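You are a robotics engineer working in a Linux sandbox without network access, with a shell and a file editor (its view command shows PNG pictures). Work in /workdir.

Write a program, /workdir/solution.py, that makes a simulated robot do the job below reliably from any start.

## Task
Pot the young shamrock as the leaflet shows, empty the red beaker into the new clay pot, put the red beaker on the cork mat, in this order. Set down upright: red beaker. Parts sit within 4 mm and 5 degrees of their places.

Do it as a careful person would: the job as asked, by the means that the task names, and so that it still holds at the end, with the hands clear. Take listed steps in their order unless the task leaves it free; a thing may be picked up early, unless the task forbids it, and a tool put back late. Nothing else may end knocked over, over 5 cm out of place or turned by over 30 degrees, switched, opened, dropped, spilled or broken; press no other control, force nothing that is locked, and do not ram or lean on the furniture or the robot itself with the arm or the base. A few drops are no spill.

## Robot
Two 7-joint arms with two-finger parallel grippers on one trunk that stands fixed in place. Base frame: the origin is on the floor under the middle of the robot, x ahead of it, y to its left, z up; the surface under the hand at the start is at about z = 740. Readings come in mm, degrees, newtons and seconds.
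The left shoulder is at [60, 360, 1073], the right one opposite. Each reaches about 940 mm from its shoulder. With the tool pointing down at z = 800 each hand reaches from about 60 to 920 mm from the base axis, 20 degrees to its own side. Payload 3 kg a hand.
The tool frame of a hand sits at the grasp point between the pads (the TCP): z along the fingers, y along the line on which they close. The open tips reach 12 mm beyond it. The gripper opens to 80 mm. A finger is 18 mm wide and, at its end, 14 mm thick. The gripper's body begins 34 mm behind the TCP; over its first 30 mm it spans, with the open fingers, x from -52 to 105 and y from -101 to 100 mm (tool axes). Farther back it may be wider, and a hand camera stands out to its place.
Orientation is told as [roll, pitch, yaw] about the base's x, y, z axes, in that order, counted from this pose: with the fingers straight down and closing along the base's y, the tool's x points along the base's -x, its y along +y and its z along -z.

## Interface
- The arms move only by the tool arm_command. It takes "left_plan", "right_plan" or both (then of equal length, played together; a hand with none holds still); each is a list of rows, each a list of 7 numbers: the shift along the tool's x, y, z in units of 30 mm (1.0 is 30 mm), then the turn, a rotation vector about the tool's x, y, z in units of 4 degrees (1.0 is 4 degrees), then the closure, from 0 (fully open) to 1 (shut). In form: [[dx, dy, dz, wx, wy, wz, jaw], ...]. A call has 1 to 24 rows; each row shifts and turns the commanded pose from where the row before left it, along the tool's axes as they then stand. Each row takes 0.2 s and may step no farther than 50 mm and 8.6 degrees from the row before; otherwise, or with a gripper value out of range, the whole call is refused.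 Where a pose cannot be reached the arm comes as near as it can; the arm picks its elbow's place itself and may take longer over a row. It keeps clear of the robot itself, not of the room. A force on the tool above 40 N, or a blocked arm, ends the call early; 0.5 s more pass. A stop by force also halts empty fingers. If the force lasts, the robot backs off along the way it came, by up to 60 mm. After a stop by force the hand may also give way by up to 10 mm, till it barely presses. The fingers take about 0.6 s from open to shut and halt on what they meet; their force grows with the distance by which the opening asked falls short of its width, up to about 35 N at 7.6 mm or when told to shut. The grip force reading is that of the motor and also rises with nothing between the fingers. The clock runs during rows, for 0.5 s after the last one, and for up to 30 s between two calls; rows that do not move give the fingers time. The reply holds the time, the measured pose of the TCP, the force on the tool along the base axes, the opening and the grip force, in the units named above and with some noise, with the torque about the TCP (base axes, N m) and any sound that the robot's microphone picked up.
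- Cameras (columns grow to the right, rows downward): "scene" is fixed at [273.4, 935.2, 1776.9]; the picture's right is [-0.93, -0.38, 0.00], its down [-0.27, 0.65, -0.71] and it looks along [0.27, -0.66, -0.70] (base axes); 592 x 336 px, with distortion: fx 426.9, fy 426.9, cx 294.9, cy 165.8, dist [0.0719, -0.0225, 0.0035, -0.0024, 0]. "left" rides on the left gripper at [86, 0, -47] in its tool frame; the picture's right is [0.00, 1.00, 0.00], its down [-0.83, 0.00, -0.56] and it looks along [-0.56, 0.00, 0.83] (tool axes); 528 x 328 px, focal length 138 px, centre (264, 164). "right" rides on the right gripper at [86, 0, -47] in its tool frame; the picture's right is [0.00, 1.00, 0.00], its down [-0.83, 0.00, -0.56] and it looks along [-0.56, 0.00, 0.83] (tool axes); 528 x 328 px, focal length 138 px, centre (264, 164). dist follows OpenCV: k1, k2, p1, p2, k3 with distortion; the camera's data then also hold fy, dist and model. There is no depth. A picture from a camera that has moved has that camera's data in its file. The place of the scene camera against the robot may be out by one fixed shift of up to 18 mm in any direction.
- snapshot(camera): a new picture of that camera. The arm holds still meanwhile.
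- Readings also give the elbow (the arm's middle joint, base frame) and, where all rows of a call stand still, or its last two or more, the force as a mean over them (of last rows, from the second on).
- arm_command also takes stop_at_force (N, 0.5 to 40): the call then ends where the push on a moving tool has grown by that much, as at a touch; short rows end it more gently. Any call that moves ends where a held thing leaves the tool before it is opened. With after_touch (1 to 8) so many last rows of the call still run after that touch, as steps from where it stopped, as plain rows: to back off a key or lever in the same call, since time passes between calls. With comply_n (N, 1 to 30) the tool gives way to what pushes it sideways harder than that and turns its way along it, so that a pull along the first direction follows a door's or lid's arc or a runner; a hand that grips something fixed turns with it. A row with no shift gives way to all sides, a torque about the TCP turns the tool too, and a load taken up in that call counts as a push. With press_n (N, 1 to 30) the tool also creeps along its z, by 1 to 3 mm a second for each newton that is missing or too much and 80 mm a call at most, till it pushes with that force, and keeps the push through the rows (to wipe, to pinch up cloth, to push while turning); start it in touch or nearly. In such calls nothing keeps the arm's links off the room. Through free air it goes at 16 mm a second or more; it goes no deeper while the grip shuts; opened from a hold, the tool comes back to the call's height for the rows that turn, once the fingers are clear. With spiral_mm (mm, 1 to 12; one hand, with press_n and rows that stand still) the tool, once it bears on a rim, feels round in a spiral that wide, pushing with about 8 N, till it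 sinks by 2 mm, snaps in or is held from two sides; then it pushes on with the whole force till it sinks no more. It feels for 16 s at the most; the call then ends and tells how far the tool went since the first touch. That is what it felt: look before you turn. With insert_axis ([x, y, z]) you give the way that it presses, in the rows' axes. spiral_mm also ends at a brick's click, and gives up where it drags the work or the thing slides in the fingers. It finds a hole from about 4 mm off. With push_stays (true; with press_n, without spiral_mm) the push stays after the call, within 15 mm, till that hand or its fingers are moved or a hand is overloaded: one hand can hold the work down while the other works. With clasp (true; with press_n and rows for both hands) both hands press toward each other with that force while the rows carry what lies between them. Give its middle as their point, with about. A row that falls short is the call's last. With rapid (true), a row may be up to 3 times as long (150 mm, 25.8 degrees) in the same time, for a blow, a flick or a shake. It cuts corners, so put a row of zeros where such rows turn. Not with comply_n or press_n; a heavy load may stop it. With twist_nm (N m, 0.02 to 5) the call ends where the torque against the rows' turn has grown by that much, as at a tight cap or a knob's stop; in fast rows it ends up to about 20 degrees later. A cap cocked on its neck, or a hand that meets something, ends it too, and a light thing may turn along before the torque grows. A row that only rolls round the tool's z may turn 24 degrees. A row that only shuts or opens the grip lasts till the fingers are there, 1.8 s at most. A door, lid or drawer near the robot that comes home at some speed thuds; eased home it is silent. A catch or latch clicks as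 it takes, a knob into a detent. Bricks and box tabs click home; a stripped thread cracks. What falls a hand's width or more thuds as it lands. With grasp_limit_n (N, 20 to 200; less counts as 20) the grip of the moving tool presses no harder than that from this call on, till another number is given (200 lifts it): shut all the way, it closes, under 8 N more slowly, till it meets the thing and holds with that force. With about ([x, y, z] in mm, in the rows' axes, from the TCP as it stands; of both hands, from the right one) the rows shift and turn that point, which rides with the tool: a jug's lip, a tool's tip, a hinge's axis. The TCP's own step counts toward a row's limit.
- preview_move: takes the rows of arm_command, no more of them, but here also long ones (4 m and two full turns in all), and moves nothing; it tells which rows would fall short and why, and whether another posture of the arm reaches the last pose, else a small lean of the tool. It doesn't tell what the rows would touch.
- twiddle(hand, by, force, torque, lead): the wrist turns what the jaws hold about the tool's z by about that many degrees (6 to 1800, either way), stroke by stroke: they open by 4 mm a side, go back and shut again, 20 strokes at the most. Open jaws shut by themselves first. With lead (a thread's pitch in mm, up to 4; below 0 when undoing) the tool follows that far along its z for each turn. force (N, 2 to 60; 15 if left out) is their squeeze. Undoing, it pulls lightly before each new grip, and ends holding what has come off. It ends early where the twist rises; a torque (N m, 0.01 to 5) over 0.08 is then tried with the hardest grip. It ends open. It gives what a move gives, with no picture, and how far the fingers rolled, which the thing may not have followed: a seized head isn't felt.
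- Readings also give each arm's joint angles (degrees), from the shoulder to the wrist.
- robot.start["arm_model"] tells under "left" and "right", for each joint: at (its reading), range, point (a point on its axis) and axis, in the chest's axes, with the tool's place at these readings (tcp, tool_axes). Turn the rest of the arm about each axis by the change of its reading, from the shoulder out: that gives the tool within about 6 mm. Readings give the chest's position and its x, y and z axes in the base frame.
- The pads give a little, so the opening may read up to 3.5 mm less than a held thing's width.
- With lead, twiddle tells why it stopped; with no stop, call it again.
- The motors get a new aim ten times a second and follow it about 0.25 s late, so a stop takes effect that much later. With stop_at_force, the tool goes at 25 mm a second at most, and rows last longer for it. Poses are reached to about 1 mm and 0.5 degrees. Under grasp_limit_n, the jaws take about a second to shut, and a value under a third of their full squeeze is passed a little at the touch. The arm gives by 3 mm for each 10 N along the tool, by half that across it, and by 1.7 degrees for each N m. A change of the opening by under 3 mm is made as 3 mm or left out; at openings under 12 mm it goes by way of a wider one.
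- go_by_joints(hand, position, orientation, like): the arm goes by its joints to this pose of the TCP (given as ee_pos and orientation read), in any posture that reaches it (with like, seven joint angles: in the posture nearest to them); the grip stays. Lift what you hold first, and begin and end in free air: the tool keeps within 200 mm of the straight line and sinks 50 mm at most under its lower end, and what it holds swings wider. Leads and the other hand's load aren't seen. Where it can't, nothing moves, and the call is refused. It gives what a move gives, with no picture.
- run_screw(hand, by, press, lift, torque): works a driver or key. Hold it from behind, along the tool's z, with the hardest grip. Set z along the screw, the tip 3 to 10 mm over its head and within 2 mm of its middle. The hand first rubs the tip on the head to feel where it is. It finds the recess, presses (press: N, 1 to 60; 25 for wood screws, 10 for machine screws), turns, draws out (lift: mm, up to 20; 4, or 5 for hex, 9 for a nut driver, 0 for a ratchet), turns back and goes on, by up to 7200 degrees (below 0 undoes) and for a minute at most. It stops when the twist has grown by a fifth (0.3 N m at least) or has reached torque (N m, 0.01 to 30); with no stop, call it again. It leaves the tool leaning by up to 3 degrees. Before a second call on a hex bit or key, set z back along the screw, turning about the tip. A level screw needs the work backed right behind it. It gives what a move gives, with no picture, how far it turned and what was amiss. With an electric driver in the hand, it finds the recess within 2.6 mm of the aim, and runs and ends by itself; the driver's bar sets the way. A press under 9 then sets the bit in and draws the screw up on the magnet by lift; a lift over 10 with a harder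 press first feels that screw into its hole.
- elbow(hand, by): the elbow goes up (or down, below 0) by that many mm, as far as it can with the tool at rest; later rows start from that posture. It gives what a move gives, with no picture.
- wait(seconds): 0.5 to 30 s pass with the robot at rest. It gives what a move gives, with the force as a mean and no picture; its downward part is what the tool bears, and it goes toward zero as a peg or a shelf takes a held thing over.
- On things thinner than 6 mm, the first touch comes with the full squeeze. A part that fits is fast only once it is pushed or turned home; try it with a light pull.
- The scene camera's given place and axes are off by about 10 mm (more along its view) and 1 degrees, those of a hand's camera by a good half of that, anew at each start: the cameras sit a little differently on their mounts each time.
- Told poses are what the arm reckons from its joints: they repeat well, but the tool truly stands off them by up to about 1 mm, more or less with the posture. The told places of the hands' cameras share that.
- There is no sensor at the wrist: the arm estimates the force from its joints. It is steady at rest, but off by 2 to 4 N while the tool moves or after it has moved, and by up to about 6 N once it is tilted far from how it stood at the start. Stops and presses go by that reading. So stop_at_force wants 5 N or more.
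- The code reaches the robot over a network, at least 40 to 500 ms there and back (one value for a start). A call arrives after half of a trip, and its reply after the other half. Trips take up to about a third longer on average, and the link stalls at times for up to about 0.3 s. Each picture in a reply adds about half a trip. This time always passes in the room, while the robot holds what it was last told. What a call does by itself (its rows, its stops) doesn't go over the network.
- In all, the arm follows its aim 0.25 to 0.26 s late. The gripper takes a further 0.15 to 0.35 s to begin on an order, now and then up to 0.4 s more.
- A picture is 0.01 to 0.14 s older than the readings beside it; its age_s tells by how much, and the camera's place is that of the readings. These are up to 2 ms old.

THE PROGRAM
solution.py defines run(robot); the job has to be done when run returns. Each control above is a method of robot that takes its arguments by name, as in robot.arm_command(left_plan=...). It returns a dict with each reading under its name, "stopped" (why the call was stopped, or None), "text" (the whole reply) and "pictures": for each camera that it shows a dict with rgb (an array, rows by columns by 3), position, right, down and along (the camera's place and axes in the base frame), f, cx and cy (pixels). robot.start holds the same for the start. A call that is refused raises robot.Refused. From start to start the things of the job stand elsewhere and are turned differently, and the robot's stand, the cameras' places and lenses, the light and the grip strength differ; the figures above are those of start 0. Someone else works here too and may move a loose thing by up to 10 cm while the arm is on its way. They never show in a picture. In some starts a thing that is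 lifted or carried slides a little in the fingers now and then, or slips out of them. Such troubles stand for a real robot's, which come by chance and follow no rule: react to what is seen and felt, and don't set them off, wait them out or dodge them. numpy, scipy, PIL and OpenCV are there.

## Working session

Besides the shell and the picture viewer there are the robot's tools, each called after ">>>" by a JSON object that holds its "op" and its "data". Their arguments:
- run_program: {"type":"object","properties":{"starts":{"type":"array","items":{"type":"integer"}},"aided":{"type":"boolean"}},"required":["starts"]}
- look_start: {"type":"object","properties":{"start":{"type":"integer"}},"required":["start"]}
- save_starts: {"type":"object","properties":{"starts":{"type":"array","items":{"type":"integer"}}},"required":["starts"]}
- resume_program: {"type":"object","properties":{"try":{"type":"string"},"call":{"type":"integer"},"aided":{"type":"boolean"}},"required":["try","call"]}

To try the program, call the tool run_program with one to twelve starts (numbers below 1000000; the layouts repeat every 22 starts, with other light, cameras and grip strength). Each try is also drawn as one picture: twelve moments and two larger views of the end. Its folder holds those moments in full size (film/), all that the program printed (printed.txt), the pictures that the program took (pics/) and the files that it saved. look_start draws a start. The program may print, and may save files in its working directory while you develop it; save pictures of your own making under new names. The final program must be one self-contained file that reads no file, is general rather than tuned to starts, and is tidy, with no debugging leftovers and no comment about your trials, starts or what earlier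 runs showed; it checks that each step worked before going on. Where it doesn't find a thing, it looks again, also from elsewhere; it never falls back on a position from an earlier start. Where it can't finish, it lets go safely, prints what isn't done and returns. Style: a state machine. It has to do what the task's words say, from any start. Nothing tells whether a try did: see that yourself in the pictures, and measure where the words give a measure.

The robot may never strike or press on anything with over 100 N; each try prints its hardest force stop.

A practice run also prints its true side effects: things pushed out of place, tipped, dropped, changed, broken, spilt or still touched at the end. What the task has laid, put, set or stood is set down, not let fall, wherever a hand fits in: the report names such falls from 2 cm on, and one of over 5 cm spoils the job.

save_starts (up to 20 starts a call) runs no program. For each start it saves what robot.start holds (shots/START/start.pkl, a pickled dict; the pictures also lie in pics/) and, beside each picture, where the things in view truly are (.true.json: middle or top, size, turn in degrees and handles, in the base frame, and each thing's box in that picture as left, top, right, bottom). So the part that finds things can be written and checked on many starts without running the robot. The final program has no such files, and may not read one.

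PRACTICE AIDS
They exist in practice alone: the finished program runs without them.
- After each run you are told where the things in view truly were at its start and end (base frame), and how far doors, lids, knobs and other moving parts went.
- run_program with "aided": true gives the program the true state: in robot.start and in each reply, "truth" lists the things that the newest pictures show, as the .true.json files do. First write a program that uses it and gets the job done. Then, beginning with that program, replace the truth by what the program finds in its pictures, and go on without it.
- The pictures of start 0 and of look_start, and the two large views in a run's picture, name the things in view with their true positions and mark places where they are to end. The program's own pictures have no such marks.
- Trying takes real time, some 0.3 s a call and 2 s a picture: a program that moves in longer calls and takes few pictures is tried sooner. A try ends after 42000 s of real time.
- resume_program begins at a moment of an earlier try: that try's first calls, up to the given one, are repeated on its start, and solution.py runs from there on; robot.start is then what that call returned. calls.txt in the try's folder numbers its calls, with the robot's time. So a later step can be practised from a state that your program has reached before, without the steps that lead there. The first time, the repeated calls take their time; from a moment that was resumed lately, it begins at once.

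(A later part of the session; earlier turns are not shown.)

```bash
cd /workdir; ls runs | tail -20; cat runs/144_start404/log.txt | head -150
```

```text
141_start1033
142_start1024
143_start1004
143_start1013
143_start1024
143_start1028
143_start1033
143_start334
143_start338
143_start344
143_start350
143_start372
143_start382
143_start426
144_start338
144_start382
144_start404
144_start426
144_start448
144_start470
 57.9 #26 examine v11 shamrock True 0.98 e(0.3,0.6,0.0 y0) 
 57.9 #26 survey sauce(-0.2,0.7,0.1) pote(-0.9,-0.0,-0.3) beake(0.1,1.1,-0.1) stane(-0.6,0.2,0.1 y-0) mate(0.5,0.4,-0.5 y0) shame(0.3,0.6,0.0 y0) bloce(-0.3,0.8,0.5) labee(-0.3,0.8,-0.3 y0) coire(-0.2,0.6,-1.0) draie(-1.2,0.1,-0.5) mounts [[2.3, -0.0, -0.3], [-1.0, -1.9, -2.5]] 
 57.9 #26 choose == saucer: saucer left grip1 cost6  (12s cpu)
 78.9 #30 confirm v12 saucer True s0.96/223 e(0.3,-0.3,0.1) 
 80.7 #32 confirm v13 saucer True s0.98/224 e(0.6,-0.6,0.1) 
 82.6 #34 confirm v14 saucer True s0.92/208 e(0.3,-0.6,0.1) 
 86.6 #38 weigh_up v15 True o4.9 priore(-2.0,-3.1,0.8 t0/2) s0.93/190 e(0.6,-0.9,-0.5 t2/2) 
 86.6 #38 grasp open 4.9 -> carry intool [-2.4  1.8  0.4] 
 91.8 #40 weigh_up v16 True o4.9 priore(-0.4,-0.5,-0.3 t0/1) s0.95/189 e(-0.4,0.1,0.2 t1/1) 
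 91.8 #40 confirm v16 stand True s0.99/143 e(-0.7,-0.4,0.1 y-0) 
 98.5 #44 REL sauc g1 o4.9 t0 -0.0 0.5 -1.1 > -0.0 0.5 -15.1
 98.5 #44 set_down -> check goal z762 TRUEMISS (-0.6,-0.0) z746 tilt0 
101.5 #46 confirm v17 stand True s1.00/220 e(-1.3,-0.3,0.1 y-0) 
101.5 #46 examine v17 saucer True s1.00/245 e(-0.9,-0.0,-0.9) 
101.5 #46 SEEN saucer 0.9 seen (-0.8,0.4) TRUEMISS (-0.6,-0.0) z746 tilt0 yaw -92
101.5 #46 choose == pot: pot left grip1 cost3  (0s cpu)
105.2 #48 confirm v18 pot True s0.99/241 e(-0.2,-0.7,-0.3) 
107.0 #50 confirm v19 pot True s0.92/241 e(-0.4,-0.4,-0.3) 
108.9 #52 confirm v20 pot True s0.86/247 e(-0.6,-0.2,-0.3) 
112.9 #56 weigh_up v21 True o6.8 priore(-4.7,0.7,13.1 t1/4) s0.38/228 e(-3.2,3.4,11.9 t5/4) 
112.9 #56 grasp open 6.8 -> carry intool [-3.8  4.  13.1] 
116.5 #58 weigh_up v22 True o6.8 priore(-4.6,0.7,14.1 t0/3) s0.24/236 e(-5.4,4.3,10.6 t8/3) 
116.5 #58 confirm v22 stand True s0.94/156 e(-1.2,-0.4,0.1 y-0) 
116.5 #58 confirm v22 saucer True s1.00/124 e(-0.9,-0.1,-0.9) 
120.8 #60    STOP arm_command stopped in row 11 (left hand): the force on the tool changed by as much as was asked; the 
122.2 #61 set_down -> carry goal z752 TRUEMISS (1.3,3.1) z766 tilt2 
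123.2 #63 weigh_up v23 True o6.5 priore(-3.3,1.9,12.8 t0/2) s0.69/224 e(0.1,1.3,2.3 t3/2) 
123.2 #63 confirm v23 stand True s0.96/152 e(-1.0,-0.3,0.1 y-0) 
123.2 #63 confirm v23 saucer True s1.00/119 e(-0.8,-0.1,0.1) 
125.5 #65 weigh_up v24 True o6.5 priore(-0.0,0.8,2.2 t0/1) s0.93/225 e(-0.5,0.3,0.9 t1/1) 
125.5 #65 confirm v24 stand True s1.00/160 e(-0.9,-0.1,0.1 y-0) 
125.5 #65 confirm v24 saucer True s1.00/97 e(-0.6,0.2,0.1) 
129.7 #67    STOP arm_command stopped in row 10 (left hand): the force on the tool changed by as much as was asked; the 
132.7 #69 REL pot g1 o6.5 t0 -0.2 0.3 0.8 > -0.2 0.3 0.8
132.7 #69 set_down -> check goal z752 TRUEMISS (-0.6,-0.0) z752 tilt0 
135.7 #71 confirm v25 stand True s0.98/154 e(-1.0,0.2,0.1 y-0) 
135.7 #71 examine v25 pot True s0.95/241 e(-1.4,0.7,-0.8) 
135.7 #71 SEEN pot 0.9 seen (-1.0,-0.5) TRUEMISS (-0.6,-0.0) z752 tilt0 yaw -92
135.7 #71 choose == drainage disc: drainage disc left grip0 cost6  (4s cpu)
149.9 #76 confirm v26 drainage disc True s0.89/44 e(0.6,-0.7,-0.5) 
151.8 #78 confirm v27 drainage disc True s0.91/44 e(1.4,-1.1,-0.5) 
153.6 #80 confirm v28 drainage disc True s0.88/44 e(2.1,-1.6,-0.5) 
158.4 #84 weigh_up v29 True o53.8 priore(-0.8,-0.1,-0.8) s0.92/101 e(-0.5,-0.2,0.1) 
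158.4 #84 grasp open 53.8 -> carry intool [-1.2  0.3 -1.6] 
162.0 #86 weigh_up v30 True o53.8 priore(-0.1,0.6,0.2 t9/9) s0.99/101 e(-0.3,0.7,0.3 t9/9) 
162.0 #86 confirm v30 stand True s1.00/137 e(-0.9,-0.0,0.1 y-0) 
162.0 #86 confirm v30 pot True s0.99/174 e(-0.7,-0.0,-0.8) 
172.2 #91 REL drai g0 o53.8 t9 2.9 -0.2 -0.5 > 3.5 0.7 -29.5
172.2 #91 set_down -> check goal z789 TRUEMISS (2.4,2.1) z759 tilt0 
182.4 #96 confirm v31 stand True s1.00/90 e(-1.3,0.1,0.1 y0) 
182.4 #96 examine v31 drainage disc True s0.88/44 e(-1.0,0.2,-0.5) 
182.4 #96 SEEN drainage disc 3.4 seen (2.3,2.4) TRUEMISS (2.4,2.1) z759 tilt0 yaw -92
182.4 #96 choose == drainage disc: label left grip5 cost11  (1s cpu)
187.4 #98 confirm v32 label True s0.98/102 e(-0.4,0.3,-0.3 y0) 
189.2 #100 confirm v33 label True s0.99/122 e(-0.2,0.3,-0.3 y0) 
191.0 #102 confirm v34 label True s1.00/139 e(0.3,-0.1,-0.3 y0) 
195.6 #106 weigh_up v35 True o55.1 priore(-0.0,0.1,-0.8 y0) s0.96/137 e(-0.0,0.0,-0.7 y0) 
195.6 #106 grasp open 55.1 -> carry intool [-0.6  0.2 -0.3] 
208.2 #110 weigh_up v36 True o55.1 priore(-1.1,0.6,-0.2 y-0 t28/28) s0.93/137 e(-0.7,0.3,0.7 y-0 t29/28) 
208.2 #110 confirm v36 stand True s1.00/163 e(-0.8,-0.2,0.1 y-0) 
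208.2 #110 confirm v36 pot True s0.98/197 e(-0.4,-0.3,-0.8) 
220.3 #115 NUDGE drainage disc TRUEMISS (2.4,2.1) z759 tilt0 > TRUEMISS (1.4,1.1) z759 tilt0 way 4.5 az 225 divert TRUEMISS (-0.6,-0.0) z752 tilt0
232.6 #119 weigh_up v37 True o54.9 priore(-1.8,0.3,1.7 y-0 t0/3) s0.87/135 e(0.5,-0.1,-0.4 y-0 t3/3) 
232.6 #119 confirm v37 block True s1.00/158 e(0.4,-0.1,0.5) 
234.0 #121 weigh_up v38 True o54.9 priore(0.7,1.1,-0.5 y-0 t0/1) s0.94/134 e(1.0,1.0,-0.7 y-0 t1/1) 
234.0 #121 confirm v38 block True s1.00/152 e(0.4,0.0,0.5) 
239.8 #124 DABS 1 [-0.9 -0. ] tilt 0
244.2 #127 REL labe g5 o54.9 t1 0.3 0.1 0.3 > 0.3 0.1 0.3
244.2 #127 set_down -> check goal z747 TRUEMISS (192.1,59.2) z747 tilt0 
245.9 #129 watch v39 doubted {'drainage disc'} 
245.9 #129 examine v39 label True s0.98/58 e(-1.3,1.0,-0.3 y-1) 
248.7 #131 watch v40 doubted {'drainage disc'} 
248.7 #131 confirm v40 stand True s1.00/76 e(-1.4,0.3,0.1 y-0) 
248.7 #131 examine v40 drainage disc True s0.87/44 e(-0.9,0.9,-0.5) 
248.7 #131 SEEN drainage disc 1.7 seen (0.8,1.5) TRUEMISS (1.4,1.1) z759 tilt0 yaw -92
248.7 #131 choose == coir disc: shamrock right grip6 cost16 ASIDE [ 840. -220.  740.] (2s cpu)
261.2 #135 confirm v41 shamrock True s0.93/55 e(-0.5,0.4,0.0 y-0) 
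262.7 #137 confirm v42 shamrock True s0.88/57 e(-0.4,0.6,0.0 y-0) 
264.5 #139 confirm v43 shamrock True s0.97/63 e(-0.6,0.5,0.0 y-0) 
266.3 #141 confirm v44 shamrock True s0.93/73 e(-0.3,0.5,0.0 y-0) 
273.2 #145 weigh_up v45 True o38.2 priore(1.4,0.0,-0.4 y6 t1/3) s0.92/72 e(0.2,0.4,-0.7 y6 t1/3) 
273.2 #145 grasp open 38.2 -> carry intool [ 4.  -0.5  2.3] 
275.5 #147 weigh_up v46 True o38.2 priore(0.7,0.4,-0.5 y7 t0/3) s0.92/71 e(0.8,0.6,-0.4 y7 t0/3) 
283.9 #152 REL sham g6 o38.2 t3 0.9 -0.4 1.0 > -0.4 -0.9 0.0
283.9 #152 set_down -> check goal z740 TRUEMISS (141.1,185.0) z740 tilt0 
289.0 #154 examine v47 shamrock True 0.99 e(0.5,0.5,0.0 y-0) 
289.0 #154 choose == coir disc: coir disc right grip11 cost13  (1s cpu)
300.5 #159 confirm v48 coir disc True s1.00/120 e(0.8,0.3,-1.0) 
302.4 #161 confirm v49 coir disc True s0.99/138 e(0.9,0.2,-1.0) 
304.2 #163 confirm v50 coir disc True s0.99/166 e(1.2,0.0,-1.0) 
309.2 #167 weigh_up v51 True o53.6 priore(1.0,0.0,-0.5) s0.96/114 e(0.9,-0.2,-0.2) 
309.2 #167 grasp open 53.6 -> carry intool [-0.7 -0.4 -1. ] 
318.0 #170 weigh_up v52 True o53.6 priore(-0.4,0.4,-0.7 t9/9) s0.96/114 e(-0.5,0.4,-0.5 t9/9) 
318.0 #170 confirm v52 stand True s1.00/157 e(-1.0,-0.2,0.1 y-0) 
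318.0 #170 confirm v52 pot True s0.99/157 e(-0.8,-0.3,-0.8) 
321.8 #172 weigh_up v53 True o53.6 priore(-0.3,1.0,-1.4 t9/9) s0.99/114 e(-0.3,0.9,-1.3 t9/9) 
321.8 #172 confirm v53 stand True s1.00/129 e(-1.0,0.3,0.1 y-0) 
321.8 #172 confirm v53 pot True s1.00/192 e(-0.8,0.4,-0.8) 
330.7 #177 REL coir g11 o53.6 t9 0.5 -0.1 1.0 > 0.2 -1.1 -24.0
330.7 #177 set_down -> check goal z795 TRUEMISS (1.4,0.1) z771 tilt0 
340.5 #182 confirm v54 stand True s0.99/124 e(-0.6,0.6,0.1 y-0) 
340.5 #182 examine v54 coir disc True s0.98/84 e(0.1,0.5,0.0) 
340.5 #182 SEEN coir disc 1.5 seen (1.5,0.7) TRUEMISS (1.4,0.1) z771 tilt0 yaw -92
340.5 #182 choose == shamrock: shamrock right grip0 cost3  (0s cpu)
351.7 #187 confirm v55 shamrock True s0.89/55 e(-0.4,0.5,0.0 y-0) 
353.1 #189 confirm v56 shamrock True s0.98/56 e(-0.6,0.5,0.0 y-0) 
355.0 #191 confirm v57 shamrock True s0.89/62 e(-0.8,0.3,0.0 y0) 
356.9 #193 confirm v58 shamrock True s0.94/71 e(-0.7,0.2,0.0 y0) 
362.7 #197 weigh_up v59 True o31.7 priore(-1.8,1.8,-0.3 y4 t0/5) s0.88/72 e(0.2,1.0,0.1 y4 t0/5) 
362.7 #197 grasp open 31.7 -> carry intool [ 0.2 -4.   1.2] 
367.4 #199 weigh_up v60 True o31.2 priore(-0.9,0.2,0.2 y4 t0/5) s0.69/72 e(-0.4,0.2,0.2 y4 t0/5) 
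367.4 #199 confirm v60 stand True s1.00/141 e(-0.1,-0.1,0.1 y0) 
367.4 #199 confirm v60 pot True s0.98/186 e(-0.2,-0.2,-0.8) 
369.4 #201 weigh_up v61 True o31.2 priore(0.2,0.5,0.6 y5 t0/5) s0.75/71 e(0.3,0.7,0.7 y5 t1/5) 
369.4 #201 confirm v61 stand True s1.00/138 e(0.0,0.1,0.1 y-0) 
369.4 #201 confirm v61 pot True s0.98/186 e(-0.0,0.2,-0.8) 
376.9 #204    MOVED shamrock [660.0, -75.0, 809.0] [-4. -4. -2.] yaw -5.0 tilt 0 arm_command tcp [  8. -11.  82.] -> [  8. -11.  82.]
380.1 #206 REL sham g0 o31.2 t5 0.9 0.5 2.0 > 0.5 6.1 0.0
380.1 #206 set_down -> check goal z784 TRUEMISS (5.6,-3.8) z784 tilt0 
382.5 #208 confirm v62 stand True s1.00/158 e(-0.3,0.0,0.1 y-0) 
382.5 #208 examine v62 shamrock True 0.98 e(-0.4,-0.1,0.0 y1) 
382.5 #208 SEEN shamrock 6.3 seen (5.7,-3.9) TRUEMISS (5.6,-3.8) z784 tilt0 yaw -92
382.5 #208 choose == shamrock: shamrock right grip0 cost2  (1s cpu)
385.7 #210 confirm v63 shamrock True s0.84/55 e(0.7,-0.8,0.0 y1) 
387.1 #212 confirm v64 shamrock True s0.84/56 e(0.3,-0.2,0.0 y1) 
389.0 #214 confirm v65 shamrock True s0.60/58 e(0.1,0.3,0.0 y1) 
390.9 #216 confirm v66 shamrock True s0.73/51 e(0.0,-0.1,0.0 y1) 
397.0 #220 weigh_up v67 True o34.6 priore(-6.8,-0.9,2.5 y7 t0/5) s0.68/71 e(-0.6,0.3,1.3 y7 t1/5) 
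397.0 #220 grasp open 34.6 -> carry intool [ 4.2 -5.5  2.4] 
398.7 #222 weigh_up v68 True o34.6 priore(-1.4,-0.6,0.8 y7 t0/5) s0.69/71 e(-0.0,-0.0,0.4 y7 t0/5) 
398.7 #222 confirm v68 stand True s0.99/134 e(0.1,-0.0,0.1 y-0) 
398.7 #222 confirm v68 pot True s0.99/189 e(-0.0,0.0,-0.8) 
407.7 #227 REL sham g0 o34.6 t5 -0.6 0.3 2.0 > -0.6 0.3 0.0
407.7 #227 set_down -> check goal z784 TRUEMISS (0.5,-1.0) z784 tilt0 
410.1 #229 confirm v69 stand True s1.00/158 e(-0.5,-0.3,0.1 y-0) 
410.1 #229 examine v69 shamrock True 0.98 e(-1.1,-0.1,0.0 y-0) 
410.1 #229 SEEN shamrock 1.2 seen (0.3,-1.6) TRUEMISS (0.5,-1.0) z784 tilt0 yaw -92
410.1 #229 choose == label: label left grip0 cost8  (0s cpu)
425.1 #236 confirm v70 label True s0.99/111 e(-0.3,1.0,-0.3 y-1) 
427.0 #238 confirm v71 label True s1.00/129 e(0.2,1.0,-0.3 y-1) 
428.8 #240 confirm v72 label True s0.99/133 e(0.5,1.2,-0.3 y-1) 
433.4 #244 weigh_up v73 True o55.9 priore(0.5,0.4,-0.3 y-0) s0.95/128 e(0.5,0.4,-0.1 y-0) 
433.4 #244 grasp open 55.9 -> carry intool [ 0.1 -0.6 -1.3] 
436.6 #246 weigh_up v74 True o55.9 priore(0.0,0.4,0.2 y-0) s0.92/128 e(-0.2,0.4,0.4 y-0) 
436.6 #246 confirm v74 stand True s1.00/201 e(-0.4,0.2,0.1 y-0) 
444.4 #249 DABS 1 [-0.4  0.7] tilt 0
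448.8 #252 REL labe g0 o55.9 t0 -0.9 -0.3 0.3 > -0.9 -0.3 0.3
448.8 #252 set_down -> check goal z747 TRUEMISS (0.0,0.4) z747 tilt0 
450.5 #254 confirm v75 stand True s1.00/161 e(-0.4,0.4,0.1 y-0) 
450.5 #254 examine v75 label True s1.00/56 e(-0.9,0.7,-0.3 y0) 
```

```bash
cd /workdir; cat src/50_job.py
```

```text
# --------------------------------------------------------------------------------------------------------- job

STEPS = ("saucer", "pot", "drainage disc", "coir disc", "shamrock", "label", "soil", "soil", "beaker")

# What each part is aimed at while it is carried. The beaker hides its goals, so it goes by the last look at them.
BEARERS = {"saucer": ["stand"], "pot": ["stand", "saucer"], "drainage disc": ["stand", "pot"],
           "coir disc": ["stand", "pot"], "shamrock": ["stand", "pot"], "label": ["stand"], "soil": [], "beaker": []}

# How far a thing may sit from its place, how near those are brought that can be corrected, and in how many tries.
TOLERANCE, NEARLY, PATIENCE = 4.0, 20.0, 6
AIMS = {"saucer": 2.0, "pot": 2.2, "drainage disc": 2.5, "coir disc": 2.2, "shamrock": 2.0, "label": 2.5, "beaker": 3.0}

# How far off its place a disc leaves no room for a nudge between itself and the wall, and may still lie in the pot.
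CRAMPED, POTTED = 8.0, 50.0

# The soil is poured from the robot's side, and shoves the upper parts in the pot away from it.
SHOVE = np.array([0.8, 0.0, 0.0])

# Where the left camera surveys the table from, with the hand's azimuth and lean; the right one mirrors it.
SURVEY = (((570, 330, 1080), 0, -8), ((700, 400, 1050), -80, -15), ((600, 60, 1080), -15, -15),
          ((720, -10, 1040), 75, -10), ((550, 200, 1010), -25, 12))
CLOSE_UPS = ((-50, 110, 180), (0, 0, 200), (-50, -110, 180))
PARKED = (430.0, 480.0, 1120.0)
LANDMARKS = ("saucer", "pot", "beaker", "stand", "mat")
TALL = ("saucer", "pot", "shamrock", "label", "beaker")

# The tool's axes that an empty hand may choose from.
STANCES = [leaning(azimuth, lean) for azimuth in range(0, 360, 20) for lean in (-28, -14, 0, 14)]

# Where the label's stem feels for its slot, along and across it.
DABS = ((0, 0), (0, 1.8), (0, -1.8), (0, 3.6), (0, -3.6), (2.5, 0), (-2.5, 0))

# The force that counts as a touch, and the darkness of soil.
TOUCH, SOIL = 7.0, 0.967


class Stuck(Exception):
    """The job cannot go on."""


class Job:
    """The state machine. Each state is a method that returns the next state."""

    def __init__(self, robot):
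        self.robot, self.readings = robot, dict(robot.start)
        self.arms = [Arm(robot, side, self.readings) for side in ("left", "right")]
        self.cameras = {arm: Camera() for arm in self.arms}
        self.world, self.ground, self.doubted = World(), None, set()
        self.todo, self.flaws = list(STEPS), []
        self.tries, self.alarms, self.stumbles, self.pours = Counter(), Counter(), 0, []
        self.arm = self.name = self.transfer = self.asides = self.held = self.delivery = None

    def run(self):
        state = self.survey
        try:
            while state:
                state = state()
        except (Stuck, self.robot.Refused) as reason:
            print("Stopped:", reason)
            self.give_up()
        for arm in self.arms:
            self.park(arm)
        for line in self.flaws + [step + ": not done" for step in dict.fromkeys(self.todo)]:
            print(line)

    # States

    def survey(self):
        """Look over the table with both hands, calibrate their cameras and find every thing."""
        views = self.sweep()
        for camera in self.cameras.values():
            camera.white = learn_white([view for view in views if view.camera is camera])
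        for name in LANDMARKS:
            self.world[name] = search(name, views, self.world, margin=12)[0]
        fit(views, self.world, dict.fromkeys(LANDMARKS, RESTING), (8, 6, 4, 3, 2, 1.5), tuple(self.cameras.values()))
        missing = [name for name in [*SEARCHES, "drainage disc"] if name != "block" and not self.find(name, views)]
        for name in missing:
            self.world.pop(name, None)
        for name in missing:
            if name != "leaflet" and not self.seek(name):
                raise Stuck("cannot find the " + name)
        turns = [self.world["stand"] @ upright(yaw=yaw) for yaw in (0, 180)]
        self.world["stand"] = max(turns, key=lambda pose: darkness(views, self.world, apply(pose, SLOT[None])))
        self.ground = cv2.convexHull(np.vstack([apply(pose, SHAPES[name].skin)[:, :2]
                                                for name, pose in self.world.items()]).astype(np.float32))
        if not self.examine("shamrock"):
            self.doubted.add("shamrock")
        return self.locate

    def locate(self):
        """Find again whatever is not where it was thought to be; what bears other things comes first."""
        while self.doubted:
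            name = min(self.doubted, key=list(SHAPES).index)
            potted = name in DISCS and name in self.stack()
            if not (potted and self.examine(name, "stand") or self.seek(name)):
                raise Stuck("cannot find the " + name)
            self.doubted.remove(name)
        return self.judge

    def judge(self):
        """A step is done when its thing has been seen in its place; one that is nearly there is tried again."""
        step, miss = self.todo[0], self.miss()
        final = miss < NEARLY and self.tries[step] >= PATIENCE
        if miss < (TOLERANCE if final else AIMS.get(step, TOLERANCE)):
            self.todo.pop(0)
        elif final:
            self.flaws.append("%s: %.0f mm off its place" % (self.todo.pop(0), miss))
        return self.choose if self.todo else self.review

    def choose(self):
        """Plan the next transfer: the next step itself, or one that makes room for it."""
        step = self.todo[0]
        self.tries[step] += 1
        if self.tries[step] > 2 * PATIENCE:
            raise Stuck("too many tries at the " + step)
        if step == "saucer" and self.miss() < NEARLY:
            return self.press
        name, goals = self.task()
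        self.transfer = self.plan(name, goals) or self.miss() > TOLERANCE and self.plan(name, goals, daring=True)
        if not self.transfer:
            if self.miss() > NEARLY:
                raise Stuck("no way to handle the " + step)
            self.tries[step] = PATIENCE
            return self.judge
        self.arm, self.name = self.transfer.arm, self.transfer.name
        self.asides = None if self.transfer.goals is goals else self.transfer.goals
        self.world[self.name] = self.transfer.start
        return self.approach

    def approach(self):
        """Bring the open jaws round the thing by stages, looking at each whether it is still there."""
        arm, name, grip = self.arm, self.name, self.transfer.grip
        before, opening = backed(grip, STANDOFF), HANDLING[name].gap
        rise = max(0.0, SHAPES[name].height + 12 - apply(before, gripper_points(opening))[:, 2].min())
        stages = densified([shifted(before, UP * rise), before, grip][int(rise < 5):], step=30)
        if not self.travel(arm, self.world[name] @ stages[0], self.transfer.joints, opening):
            return self.recover
        for stage in [*stages[1:], grip]:
            view = self.look(arm)
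            self.watch(view)
            if (self.doubted or not self.confirm(name, view, faint=stage is grip)
                    or not arm.follow([self.world[name] @ stage], step=10, stop_at_force=TOUCH)):
                return self.recover
        return self.grasp

    def grasp(self):
        """Close the jaws and lift; their opening and the camera tell whether the thing is held."""
        arm, handling = self.arm, HANDLING[self.name]
        arm.set_jaws(0, grasp_limit_n=handling.squeeze)
        if not handling.widths[0] < arm.opening < handling.widths[1]:
            return self.recover
        self.held, self.stumbles = inverse(arm.pose) @ self.world[self.name], 0
        if arm.follow([shifted(arm.pose, UP * 24)], step=8) and self.weigh_up(self.look(arm)):
            return self.carry
        return self.recover

    def carry(self):
        """Take the thing to just above its goal, and correct that by sight until both agree."""
        arm, name = self.arm, self.name
        bearers = BEARERS[self.todo[0]] if self.asides is None else ["block"] * (name == "label")
        for looks in range(6):
            if self.todo[0] == "soil" and self.asides is None and self.slid():
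                return self.divert
            start = arm.pose @ self.held
            goals = self.task()[1] if self.asides is None else self.asides
            self.delivery = plan_delivery(arm, name, start, goals, self.world)
            if not self.delivery:
                return self.divert
            if not arm.follow(self.delivery.path @ inverse(self.held), step=25, turn=5):
                return self.recover
            end = self.delivery.path[-1]
            distance, angle = apart(start, shifted(end, UP * (start - end)[2, 3]))
            if looks == 5 or looks and distance < 2.5 and angle < 2:
                uses = {"label": self.nudge, "pot": self.dump, "beaker": self.pour}
                return self.set_down if goals.shape[1] == 1 else uses[name]
            view = self.look(arm)
            if not self.weigh_up(view):
                return self.recover
            if not all(self.confirm(bearer, view) for bearer in bearers):
                if not self.seek(bearers[0]):
                    self.doubted.add(bearers[0])
                    return self.divert
                if "block" in bearers or name == "saucer" and not self.workable():
                    return self.divert

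    def divert(self):
        """Head for a free spot: the thing has served its turn, or this grip will not do for its goal."""
        self.stumbles += 1
        self.asides = self.free_places()
        return self.carry if self.stumbles <= 6 else self.recover

    def press(self):
        """Jiggle the saucer home with the fingertips. One that is wedged aslant looks shifted toward its high side."""
        saucer = self.world["saucer"] = upright(*place_of(self.world["saucer"])[:2], self.seat()[2, 3])
        above = place_of(saucer) + 34 * heading(bearing(place_of(saucer - self.seat()))) + UP * 22
        if self.go_to(np.array([backed(frame(above, axes), 12) for axes in STANCES]), opening=4):
            self.arm.follow([shifted(self.arm.pose, UP * -24)], step=1.5, stop_at_force=TOUCH)
            self.arm.follow([shifted(self.arm.pose, UP * -8)], step=0.6, shake=4.0)
            self.arm.follow([shifted(self.arm.pose, UP * STANDOFF)], step=10)
        self.name, self.asides = "saucer", None
        self.tries["saucer"] += PATIENCE // 2
        return self.check

    def nudge(self):
        """Lower the label's stem behind a disc, push, and draw back the same way."""
        arm = self.arm
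        above, behind, home = np.array([self.delivery.path[-1], *self.delivery.goal]) @ inverse(self.held)
        if arm.follow([behind], step=5, stop_at_force=TOUCH):
            arm.follow([home], step=1)
            arm.follow([behind], step=2)
        self.doubted.add(self.todo[0])
        return self.divert if arm.follow([above], step=10) else self.recover

    def dump(self):
        """Shake the discs out of the pot onto the table, and start afresh from the pot."""
        tools = self.delivery.goal @ inverse(self.held)
        dumped = (self.arm.follow(tools[:-2], step=15, turn=4) and self.arm.follow(tools[-2:], linger=10, shake=4.0)
                  and self.arm.follow(shifted(tools[::-1], UP * 60), step=15, turn=4))
        for disc in DISCS[:DISCS.index(self.todo[0]) + 1]:
            self.world[disc] = upright(*place_of(self.delivery.goal[0])[:2], TABLE)
            self.doubted.add(disc)
        self.todo, self.asides = list(STEPS[STEPS.index("pot"):]), None
        self.tries = Counter(dump=self.tries["dump"] + 1)
        return self.carry if dumped else self.recover

    def pour(self):
        """Tip the beaker slowly, shaking it, with its lip between the leaves and the rim, and right it again.

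        A tipped beaker may slide toward the leaves, so it goes by short moves and is measured after each.
        """
        def move(poses, **options):
            return self.arm.follow(poses @ inverse(self.held), **options) and self.weigh_up(self.look(self.arm))

        goal, first = self.delivery.goal, len(LEAD_IN)
        legs = goal[first + 1:HALF + 1 if self.todo[1] == "soil" else None].reshape(-1, LEG // 2, 4, 4)
        poured = (move(goal[:first], step=15, turn=4) and move(goal[first:first + 1], step=5, turn=1.5)
                  and all(move(leg, linger=3.4, shake=4.5) for leg in legs))
        if poured:
            self.robot.wait(seconds=1.0)
            self.todo.pop(0)
            self.pours.append(goal)
        reached = np.argmin([apart(self.arm.pose @ self.held, pose)[1] for pose in goal])
        # The way back needs only one pass along the rim. An empty beaker takes it higher up, clear of the heap.
        swept = STAGES[reached::-1, 3] < 1
        back = goal[reached::-1][~swept | np.logical_and.accumulate(swept)]
        rise = 0 if self.todo[0] == "soil" else 40
        return self.carry if move(shifted(back, UP * rise), step=10, turn=3.5) and poured else self.recover

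    def set_down(self):
        """Lower the thing until it rests, let go and draw back."""
        arm, name, goal = self.arm, self.name, self.delivery.goal[0]
        level = (self.seat() if self.asides is None else self.asides[0, 0])[2, 3]
        overshoot = 1.5 * (goal[2, 3] < level + 1 and name != "shamrock")
        tool = goal @ inverse(self.held)
        aim = self.feel_for_slot(tool) if name == "label" else tool
        if aim is not None:
            arm.follow([shifted(aim, UP * -overshoot)], step=5, stop_at_force=TOUCH)
        if not self.holding():
            return self.recover
        if (arm.pose - tool)[2, 3] > 4 and self.stumbles < 6:
            self.stumbles += 1
            arm.follow([shifted(arm.pose, UP * 20)], step=10)
            return self.carry
        self.world[name] = upright(*place_of(goal)[:2], level, yaw_of(goal))
        self.release()
        return self.check

    def check(self):
        """Measure where the thing has come to rest. The floor of the beaker shows red if the soil is out."""
        bearers = [] if self.asides is not None else ["mat" if self.name == "beaker" else "stand"]
        views = self.examine(self.name, *bearers)
        if not views:
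            self.doubted.add(self.name)
        elif self.todo == ["beaker"] and darkness(views, self.world, apply(self.world["beaker"], ring(12, 6))) > SOIL:
            if len(self.pours) < 3:
                self.todo.insert(0, "soil")
            else:
                self.flaws.append("soil: some seems to be left in the beaker")
        return self.locate

    def recover(self):
        """A move was cut short. With the thing still in hand, find another way; else draw back and look again."""
        if self.holding():
            self.stumbles += 1
            if self.stumbles < 6:
                return self.carry if self.stumbles < 3 else self.divert
        self.let_go()
        self.doubted.add(self.name)
< truncated lines 289-304 >
...c", "shamrock")))
        below = seat if step in ("saucer", "label") else self.world[STEPS[STEPS.index(step) - 1]]
        return shifted(seat, place_of(below - seat) * (1, 1, 0) / 3)

    def stack(self):
        """The stand and the parts that it bears, from the bottom up."""
        return ["stand"] + [part for part, seat in SEATS.items()
                            if part in self.world and apart(self.world[part], self.world["stand"] @ seat)[0] < NEARLY]

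    def workable(self):
        return workable(self.arms, self.world, self.world["stand"])

    def miss(self):
        """How far the thing of the present step is from its place."""
        step = self.todo[0]
        return np.inf if step == "soil" else np.linalg.norm(place_of(self.world[step] - self.seat()))

    def task(self):
        """The thing to take in hand for the present step, and its goals."""
        step = self.todo[0]
        if step == "soil":
            return "beaker", pourings(self.world, *self.pours[-1:])
        if step in DISCS and self.miss() < NEARLY:
            return "label", nudgings(step, self.world[step], self.seat())
        return step, seatings(step, self.seat())

    def plan(self, name, goals, daring=False):
        """A transfer toward the goals. An awkward stand is moved first, and a disc that defies nudges is dumped."""
        step, arms, world, ground = self.todo[0], self.arms, self.world, self.ground
        for arm in arms:
            arm.daring = daring
        awkward = step == "saucer" and self.tries[step] < PATIENCE and not self.workable()
        astray = step in DISCS and TOLERANCE < self.miss() < POTTED and self.tries["dump"] < 3
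        stubborn = astray and (self.miss() > CRAMPED or self.tries[step] >= PATIENCE)
        loose = [thing for thing in reversed(self.todo) if thing not in ("soil", "label")]
        return (awkward and plan_stand(arms, world, ground)
                or stubborn and plan_dump(arms, world, ground)
                or plan_step(arms, name, goals, world, ground, loose)
                or astray and not stubborn and plan_dump(arms, world, ground))

    def free_places(self):
        """The goals of putting the held thing aside; the label stands only in its block."""
        if self.name == "label":
            return placings("label", shifted(self.world["block"], UP * LABEL_RISE))
        world = self.world.moved(self.name, self.arm.pose @ self.held)
        return np.concatenate([spins(frame(spot))[:, None]
                               for spot in spread_spots([self.arm], self.name, world, self.ground, False)])

    # Looking

    def look(self, arm):
        picture = self.robot.snapshot(camera=arm.side)["pictures"][arm.side]
        load = World({self.name: arm.pose @ self.held} if self.held is not None and arm is self.arm else {})
        return View(picture, self.cameras[arm], arm.pose, arm.opening, load)

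    def sweep(self):
        """Pictures of the whole table."""
        views = []
        for arm in self.arms:
            for eye, azimuth, lean in SURVEY:
                axes = leaning(azimuth * arm.outward, lean)
                tool = frame(np.multiply(eye, (1, arm.outward, 1)) - axes @ LENS, axes)
                self.travel(arm, tool, arm.chain.solve(tool[None])[0][0])
                views.append(self.look(arm))
        return views

    def look_from(self, eye, target):
        """A picture from a given place, as a list that is empty if no hand gets there."""
        tools = [frame(eye - axes @ LENS, axes) for axes in STANCES if (axes @ GAZE) @ unit(target - eye) > 0.925]
        return [self.look(self.arm)] if self.go_to(np.array(tools)) else []

    def find(self, name, views, region=TABLE_REGION, base=TABLE):
        """Search the views for a thing that stands at some height. True if it is found."""
        if name == "drainage disc":
            result = fit_holes(views, region, frame(UP * base))
            found = result.support > 0.65
        else:
            pose, score = search(name, views, self.world, LEAFLET_REGION if name == "leaflet" else region, base)
            pose = shifted(pose, UP * LABEL_RISE * (name == "label" and base == TABLE))
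            result = fit(views, self.world.moved(name, pose), {name: RESTING})[name]
            found = score > 0.3 and (result.support > SURE or name in ("shamrock", "leaflet"))
        if found:
            self.note(name, result.pose)
        return found

    def note(self, name, pose):
        """Enter a thing's new pose, and take along what it bears or belongs to."""
        if name in ("stand", "block") and name in self.world:
            pose = pose @ upright(yaw=180 * (abs(wrapped(yaw_of(pose) - yaw_of(self.world[name]))) > 90))
        if name in ROUND and name in self.world:
            pose = pose @ upright(yaw=yaw_of(self.world[name]) - yaw_of(pose))
        if name in self.world and "stand" in self.world and name in (stack := self.stack()):
            change = pose @ inverse(self.world[name])
            self.world.update({part: change @ self.world[part] for part in stack[stack.index(name):]})
        if name == "label" and (name not in self.world or apart(self.world[name], self.world["block"])[0] < 10):
            self.world["block"] = shifted(pose, UP * -LABEL_RISE)
        self.world[name] = pose

    def confirm(self, name, view, faint=False):
        """False if a view shows that a thing is not where it is thought to be; else its pose is refined."""
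        result = measure(name, view, self.world.without(*view.load))
        if result.count < FEW or name == "shamrock" and result.pose[2, 3] > TABLE + 20:
            return True
        near = np.linalg.norm(place_of(result.pose - self.world[name])) < 7
        if near and result.support > (0.7 if name == "stand" else SURE):
            # Seen at a slant, holes tell too little of their distance to go by.
            self.note(name, self.world[name] if name == "drainage disc" else result.pose)
            return True
        return near and faint and result.support > GONE or not self.alarm(name)

    def alarm(self, name):
        """Whether to heed a view that misses a thing: one found again and again in one step is just hard to see."""
        self.alarms[len(self.todo), name] += 1
        return self.alarms[len(self.todo), name] <= 2

    def watch(self, view):
        """Doubt the tall things on the table that a view shows to be gone."""
        for name in set(TALL) - set(self.stack()) - {self.name}:
            if np.linalg.norm(place_of(self.world[name]) - view.eye) < 400:
                result = fit_leaves(view, self.world) if name == "shamrock" else measure(name, view, self.world)
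                if result.count >= FEW and result.support < GONE and self.alarm(name):
                    self.doubted.add(name)

    def examine(self, name, *bearers):
        """Measure a thing, and those that bear it, from close above; the list of views is empty if it is not there."""
        foot = place_of(self.world[name])
        eye = foot + UP * (FOLIAGE_EYE if name == "shamrock" else SHAPES[name].height + 190)
        for view in self.look_from(eye - 130 * self.world[name][:3, 1] * (name == "label"), foot):
            self.watch(view)
            self.doubted.update(bearer for bearer in bearers if not self.confirm(bearer, view))
            result = (fit_foliage(view, self.world[name]) if name == "shamrock"
                      else measure(name, view, self.world, RESTING))
            if result.support > SURE:
                self.note(name, result.pose)
                return [view]
        return []

    def seek(self, name):
        """Look for a thing round its last place, then all over the table. True if it is found."""
        def found(views, region, base=TABLE):
            if name in ROUND:
                return self.inspect(name, views, region)
            return self.find(name, views, region, base) and (name != "shamrock" or self.examine(name))

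        if name in self.world:
            views, last = [], self.world[name]
            for side in (1, -1):
                views += self.look_round(place_of(last), side)
                familiar = views and name != "shamrock" and (name not in ROUND or name in self.stack())
                result = familiar and measure(name, views[-1], self.world)
                if result and result.count >= FEW and result.support > 0.75:
                    # A glance past a load is too coarse for small corrections.
                    if self.held is None or np.linalg.norm(place_of(result.pose - last)) > 5:
                        self.note(name, result.pose)
                    return True
            if views and (last[2, 3] > TABLE + 3 and found(views, surroundings(last, 140), last[2, 3])
                          or found(views, surroundings(last, 240))):
                return True
        return self.held is None and found(self.sweep(), TABLE_REGION)

    def inspect(self, name, views, region):
        """Look closely, from three sides, at the likeliest place of a round thing. True if it is there."""
        place = place_of(fit_holes(views, region, frame(UP * TABLE)).pose if name == "drainage disc"
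                         else search(name, views, World(), region)[0])
        views = [view for eye in CLOSE_UPS for view in self.look_from(place + eye + UP * SHAPES[name].height, place)]
        result = views and fit_fallen(name, views, self.world.without(name, *self.doubted), place)
        if result and result.support > 0.65:
            self.note(name, result.pose)
        return result and result.support > 0.65

    def look_round(self, target, side):
        """A picture of a place from one side, as a list that is empty if no hand gets there."""
        if self.held is None:
            return self.look_from(target + (-130, 70 * side, 320), target)
        arm = self.arm
        delivery = plan_peek(arm, self.name, arm.pose @ self.held, target, side, self.world)
        return [self.look(arm)] if delivery and arm.follow(delivery.path @ inverse(self.held)) else []

    def weigh_up(self, view):
        """Measure how the thing sits in the hand. False if it is not there."""
        name, handling = self.name, HANDLING[self.name]
        if not self.holding():
            return False
        # The shamrock hangs loosely, and stands up on its foot again when it is let go.
        pivot = view.load[name] if name == "shamrock" else view.tool
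        result = fit_brim(view) if name == "beaker" else measure(name, view, view.load, handling.play, pivot)
        # The label may be seen at so flat an angle that only a clear slide tells more than the grip does.
        if result.support > SURE and (name != "label" or apart(result.pose, view.load[name])[0] > 3):
            standing = upright(*place_of(result.pose), yaw_of(view.load[name]))
            self.held = inverse(view.tool) @ (standing if name == "shamrock" else result.pose)
        return True

    def slid(self):
        """Whether the thing has moved far from where it was gripped."""
        return apart(self.held, inverse(self.transfer.grip))[0] > 4

    # Moving

    def go_to(self, tools, opening=80):
        """Take either empty hand to one of some poses. True if one got there."""
        for arm in sorted(self.arms, key=lambda arm: (arm is not self.arm, -arm.outward * tools[0, 1, 3])):
            choice = plan_pose(arm, tools, opening, self.world)
            if choice and self.travel(arm, *choice, opening):
                return True
        return False

    def travel(self, arm, tool, joints, opening=80):
        """Take an empty hand to a pose, straight if that is free and else from above. True if it got there."""
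        for other in self.arms:
            if other is not arm:
                self.park(other)
        self.arm, arm.closure = arm, 1 - opening / 80
        way = densified([arm.pose, tool])
        posture = passable(arm, arm.joints, way, self.world)
        if (posture is None or posture_change(posture, joints) > 0.8
                or self.world.clearance(way, gripper_points(80), 40.0).min() < 25):
            high = aloft(tool)
            arm.follow([aloft(arm.pose)])
            posture = passable(arm, joints, [tool, high], World())
            if posture is None or not arm.swing(high, posture):
                return False
            return arm.follow([shifted(tool, UP * min(90, (high - tool)[2, 3]))]) and arm.follow(
                [tool], step=8, stop_at_force=TOUCH)
        return arm.follow([tool], step=45, turn=8)

    def feel_for_slot(self, tool):
        """Dab the label's stem round its slot. The tool's goal, moved over to where the stem went in; or None."""
        arm = self.arm
        for dab in DABS:
            aim = shifted(tool, self.delivery.goal[0, :3, :2] @ dab)
            arm.follow([shifted(aim, UP * 18)], step=5)
            arm.follow([shifted(aim, UP * 8)], step=1.5, stop_at_force=TOUCH - 1)
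            if not self.holding() or (arm.pose - tool)[2, 3] < 11:
                return shifted(tool, place_of(arm.pose - tool) * (1, 1, 0))
            arm.follow([shifted(arm.pose, UP * 5)], step=5)
        return None

    def park(self, arm):
        tool = frame(np.multiply(PARKED, (1, arm.outward, 1)), POINTING_DOWN)
        if apart(arm.pose, tool)[0] > 20:
            arm.follow([aloft(arm.pose)])
            arm.swing(tool, arm.chain.solve(tool[None])[0][0])

    def release(self):
        """Open the jaws and draw back."""
        for opening in HANDLING[self.name].release if self.arm.closure == 1 else ():
            self.arm.set_jaws(opening)
        self.held = None
        self.arm.follow([backed(self.arm.pose, STANDOFF)], step=10)

    def let_go(self):
        """Lower whatever is still held until it rests or the open hand would fit no deeper, and release it."""
        arm, name = self.arm, self.name
        if self.held is not None:
            load = arm.pose @ self.held
            self.world[name] = self.world.settled(name, load)
            if self.holding():
                way = densified([arm.pose, shifted(arm.pose, UP * (self.world[name] - load)[2, 3])], step=3)
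                gaps = self.world.without(name).clearance(way, gripper_points(HANDLING[name].release[-1]))
                arm.follow([way[np.append(gaps[1:] < 1, True).argmax()]], step=5, stop_at_force=TOUCH)
        self.release()

    def holding(self):
        return (self.held is not None and not self.arm.slipped
                and self.arm.opening > HANDLING[self.name].widths[0] - 2)

    def give_up(self):
        """Put whatever is still held down on a free spot."""
        if self.holding():
            load = self.arm.pose @ self.held
            delivery = plan_delivery(self.arm, self.name, load, self.free_places(), self.world)
            if delivery:
                self.arm.follow(delivery.path @ inverse(self.held))
            self.let_go()


def run(robot):
    Job(robot).run()
```

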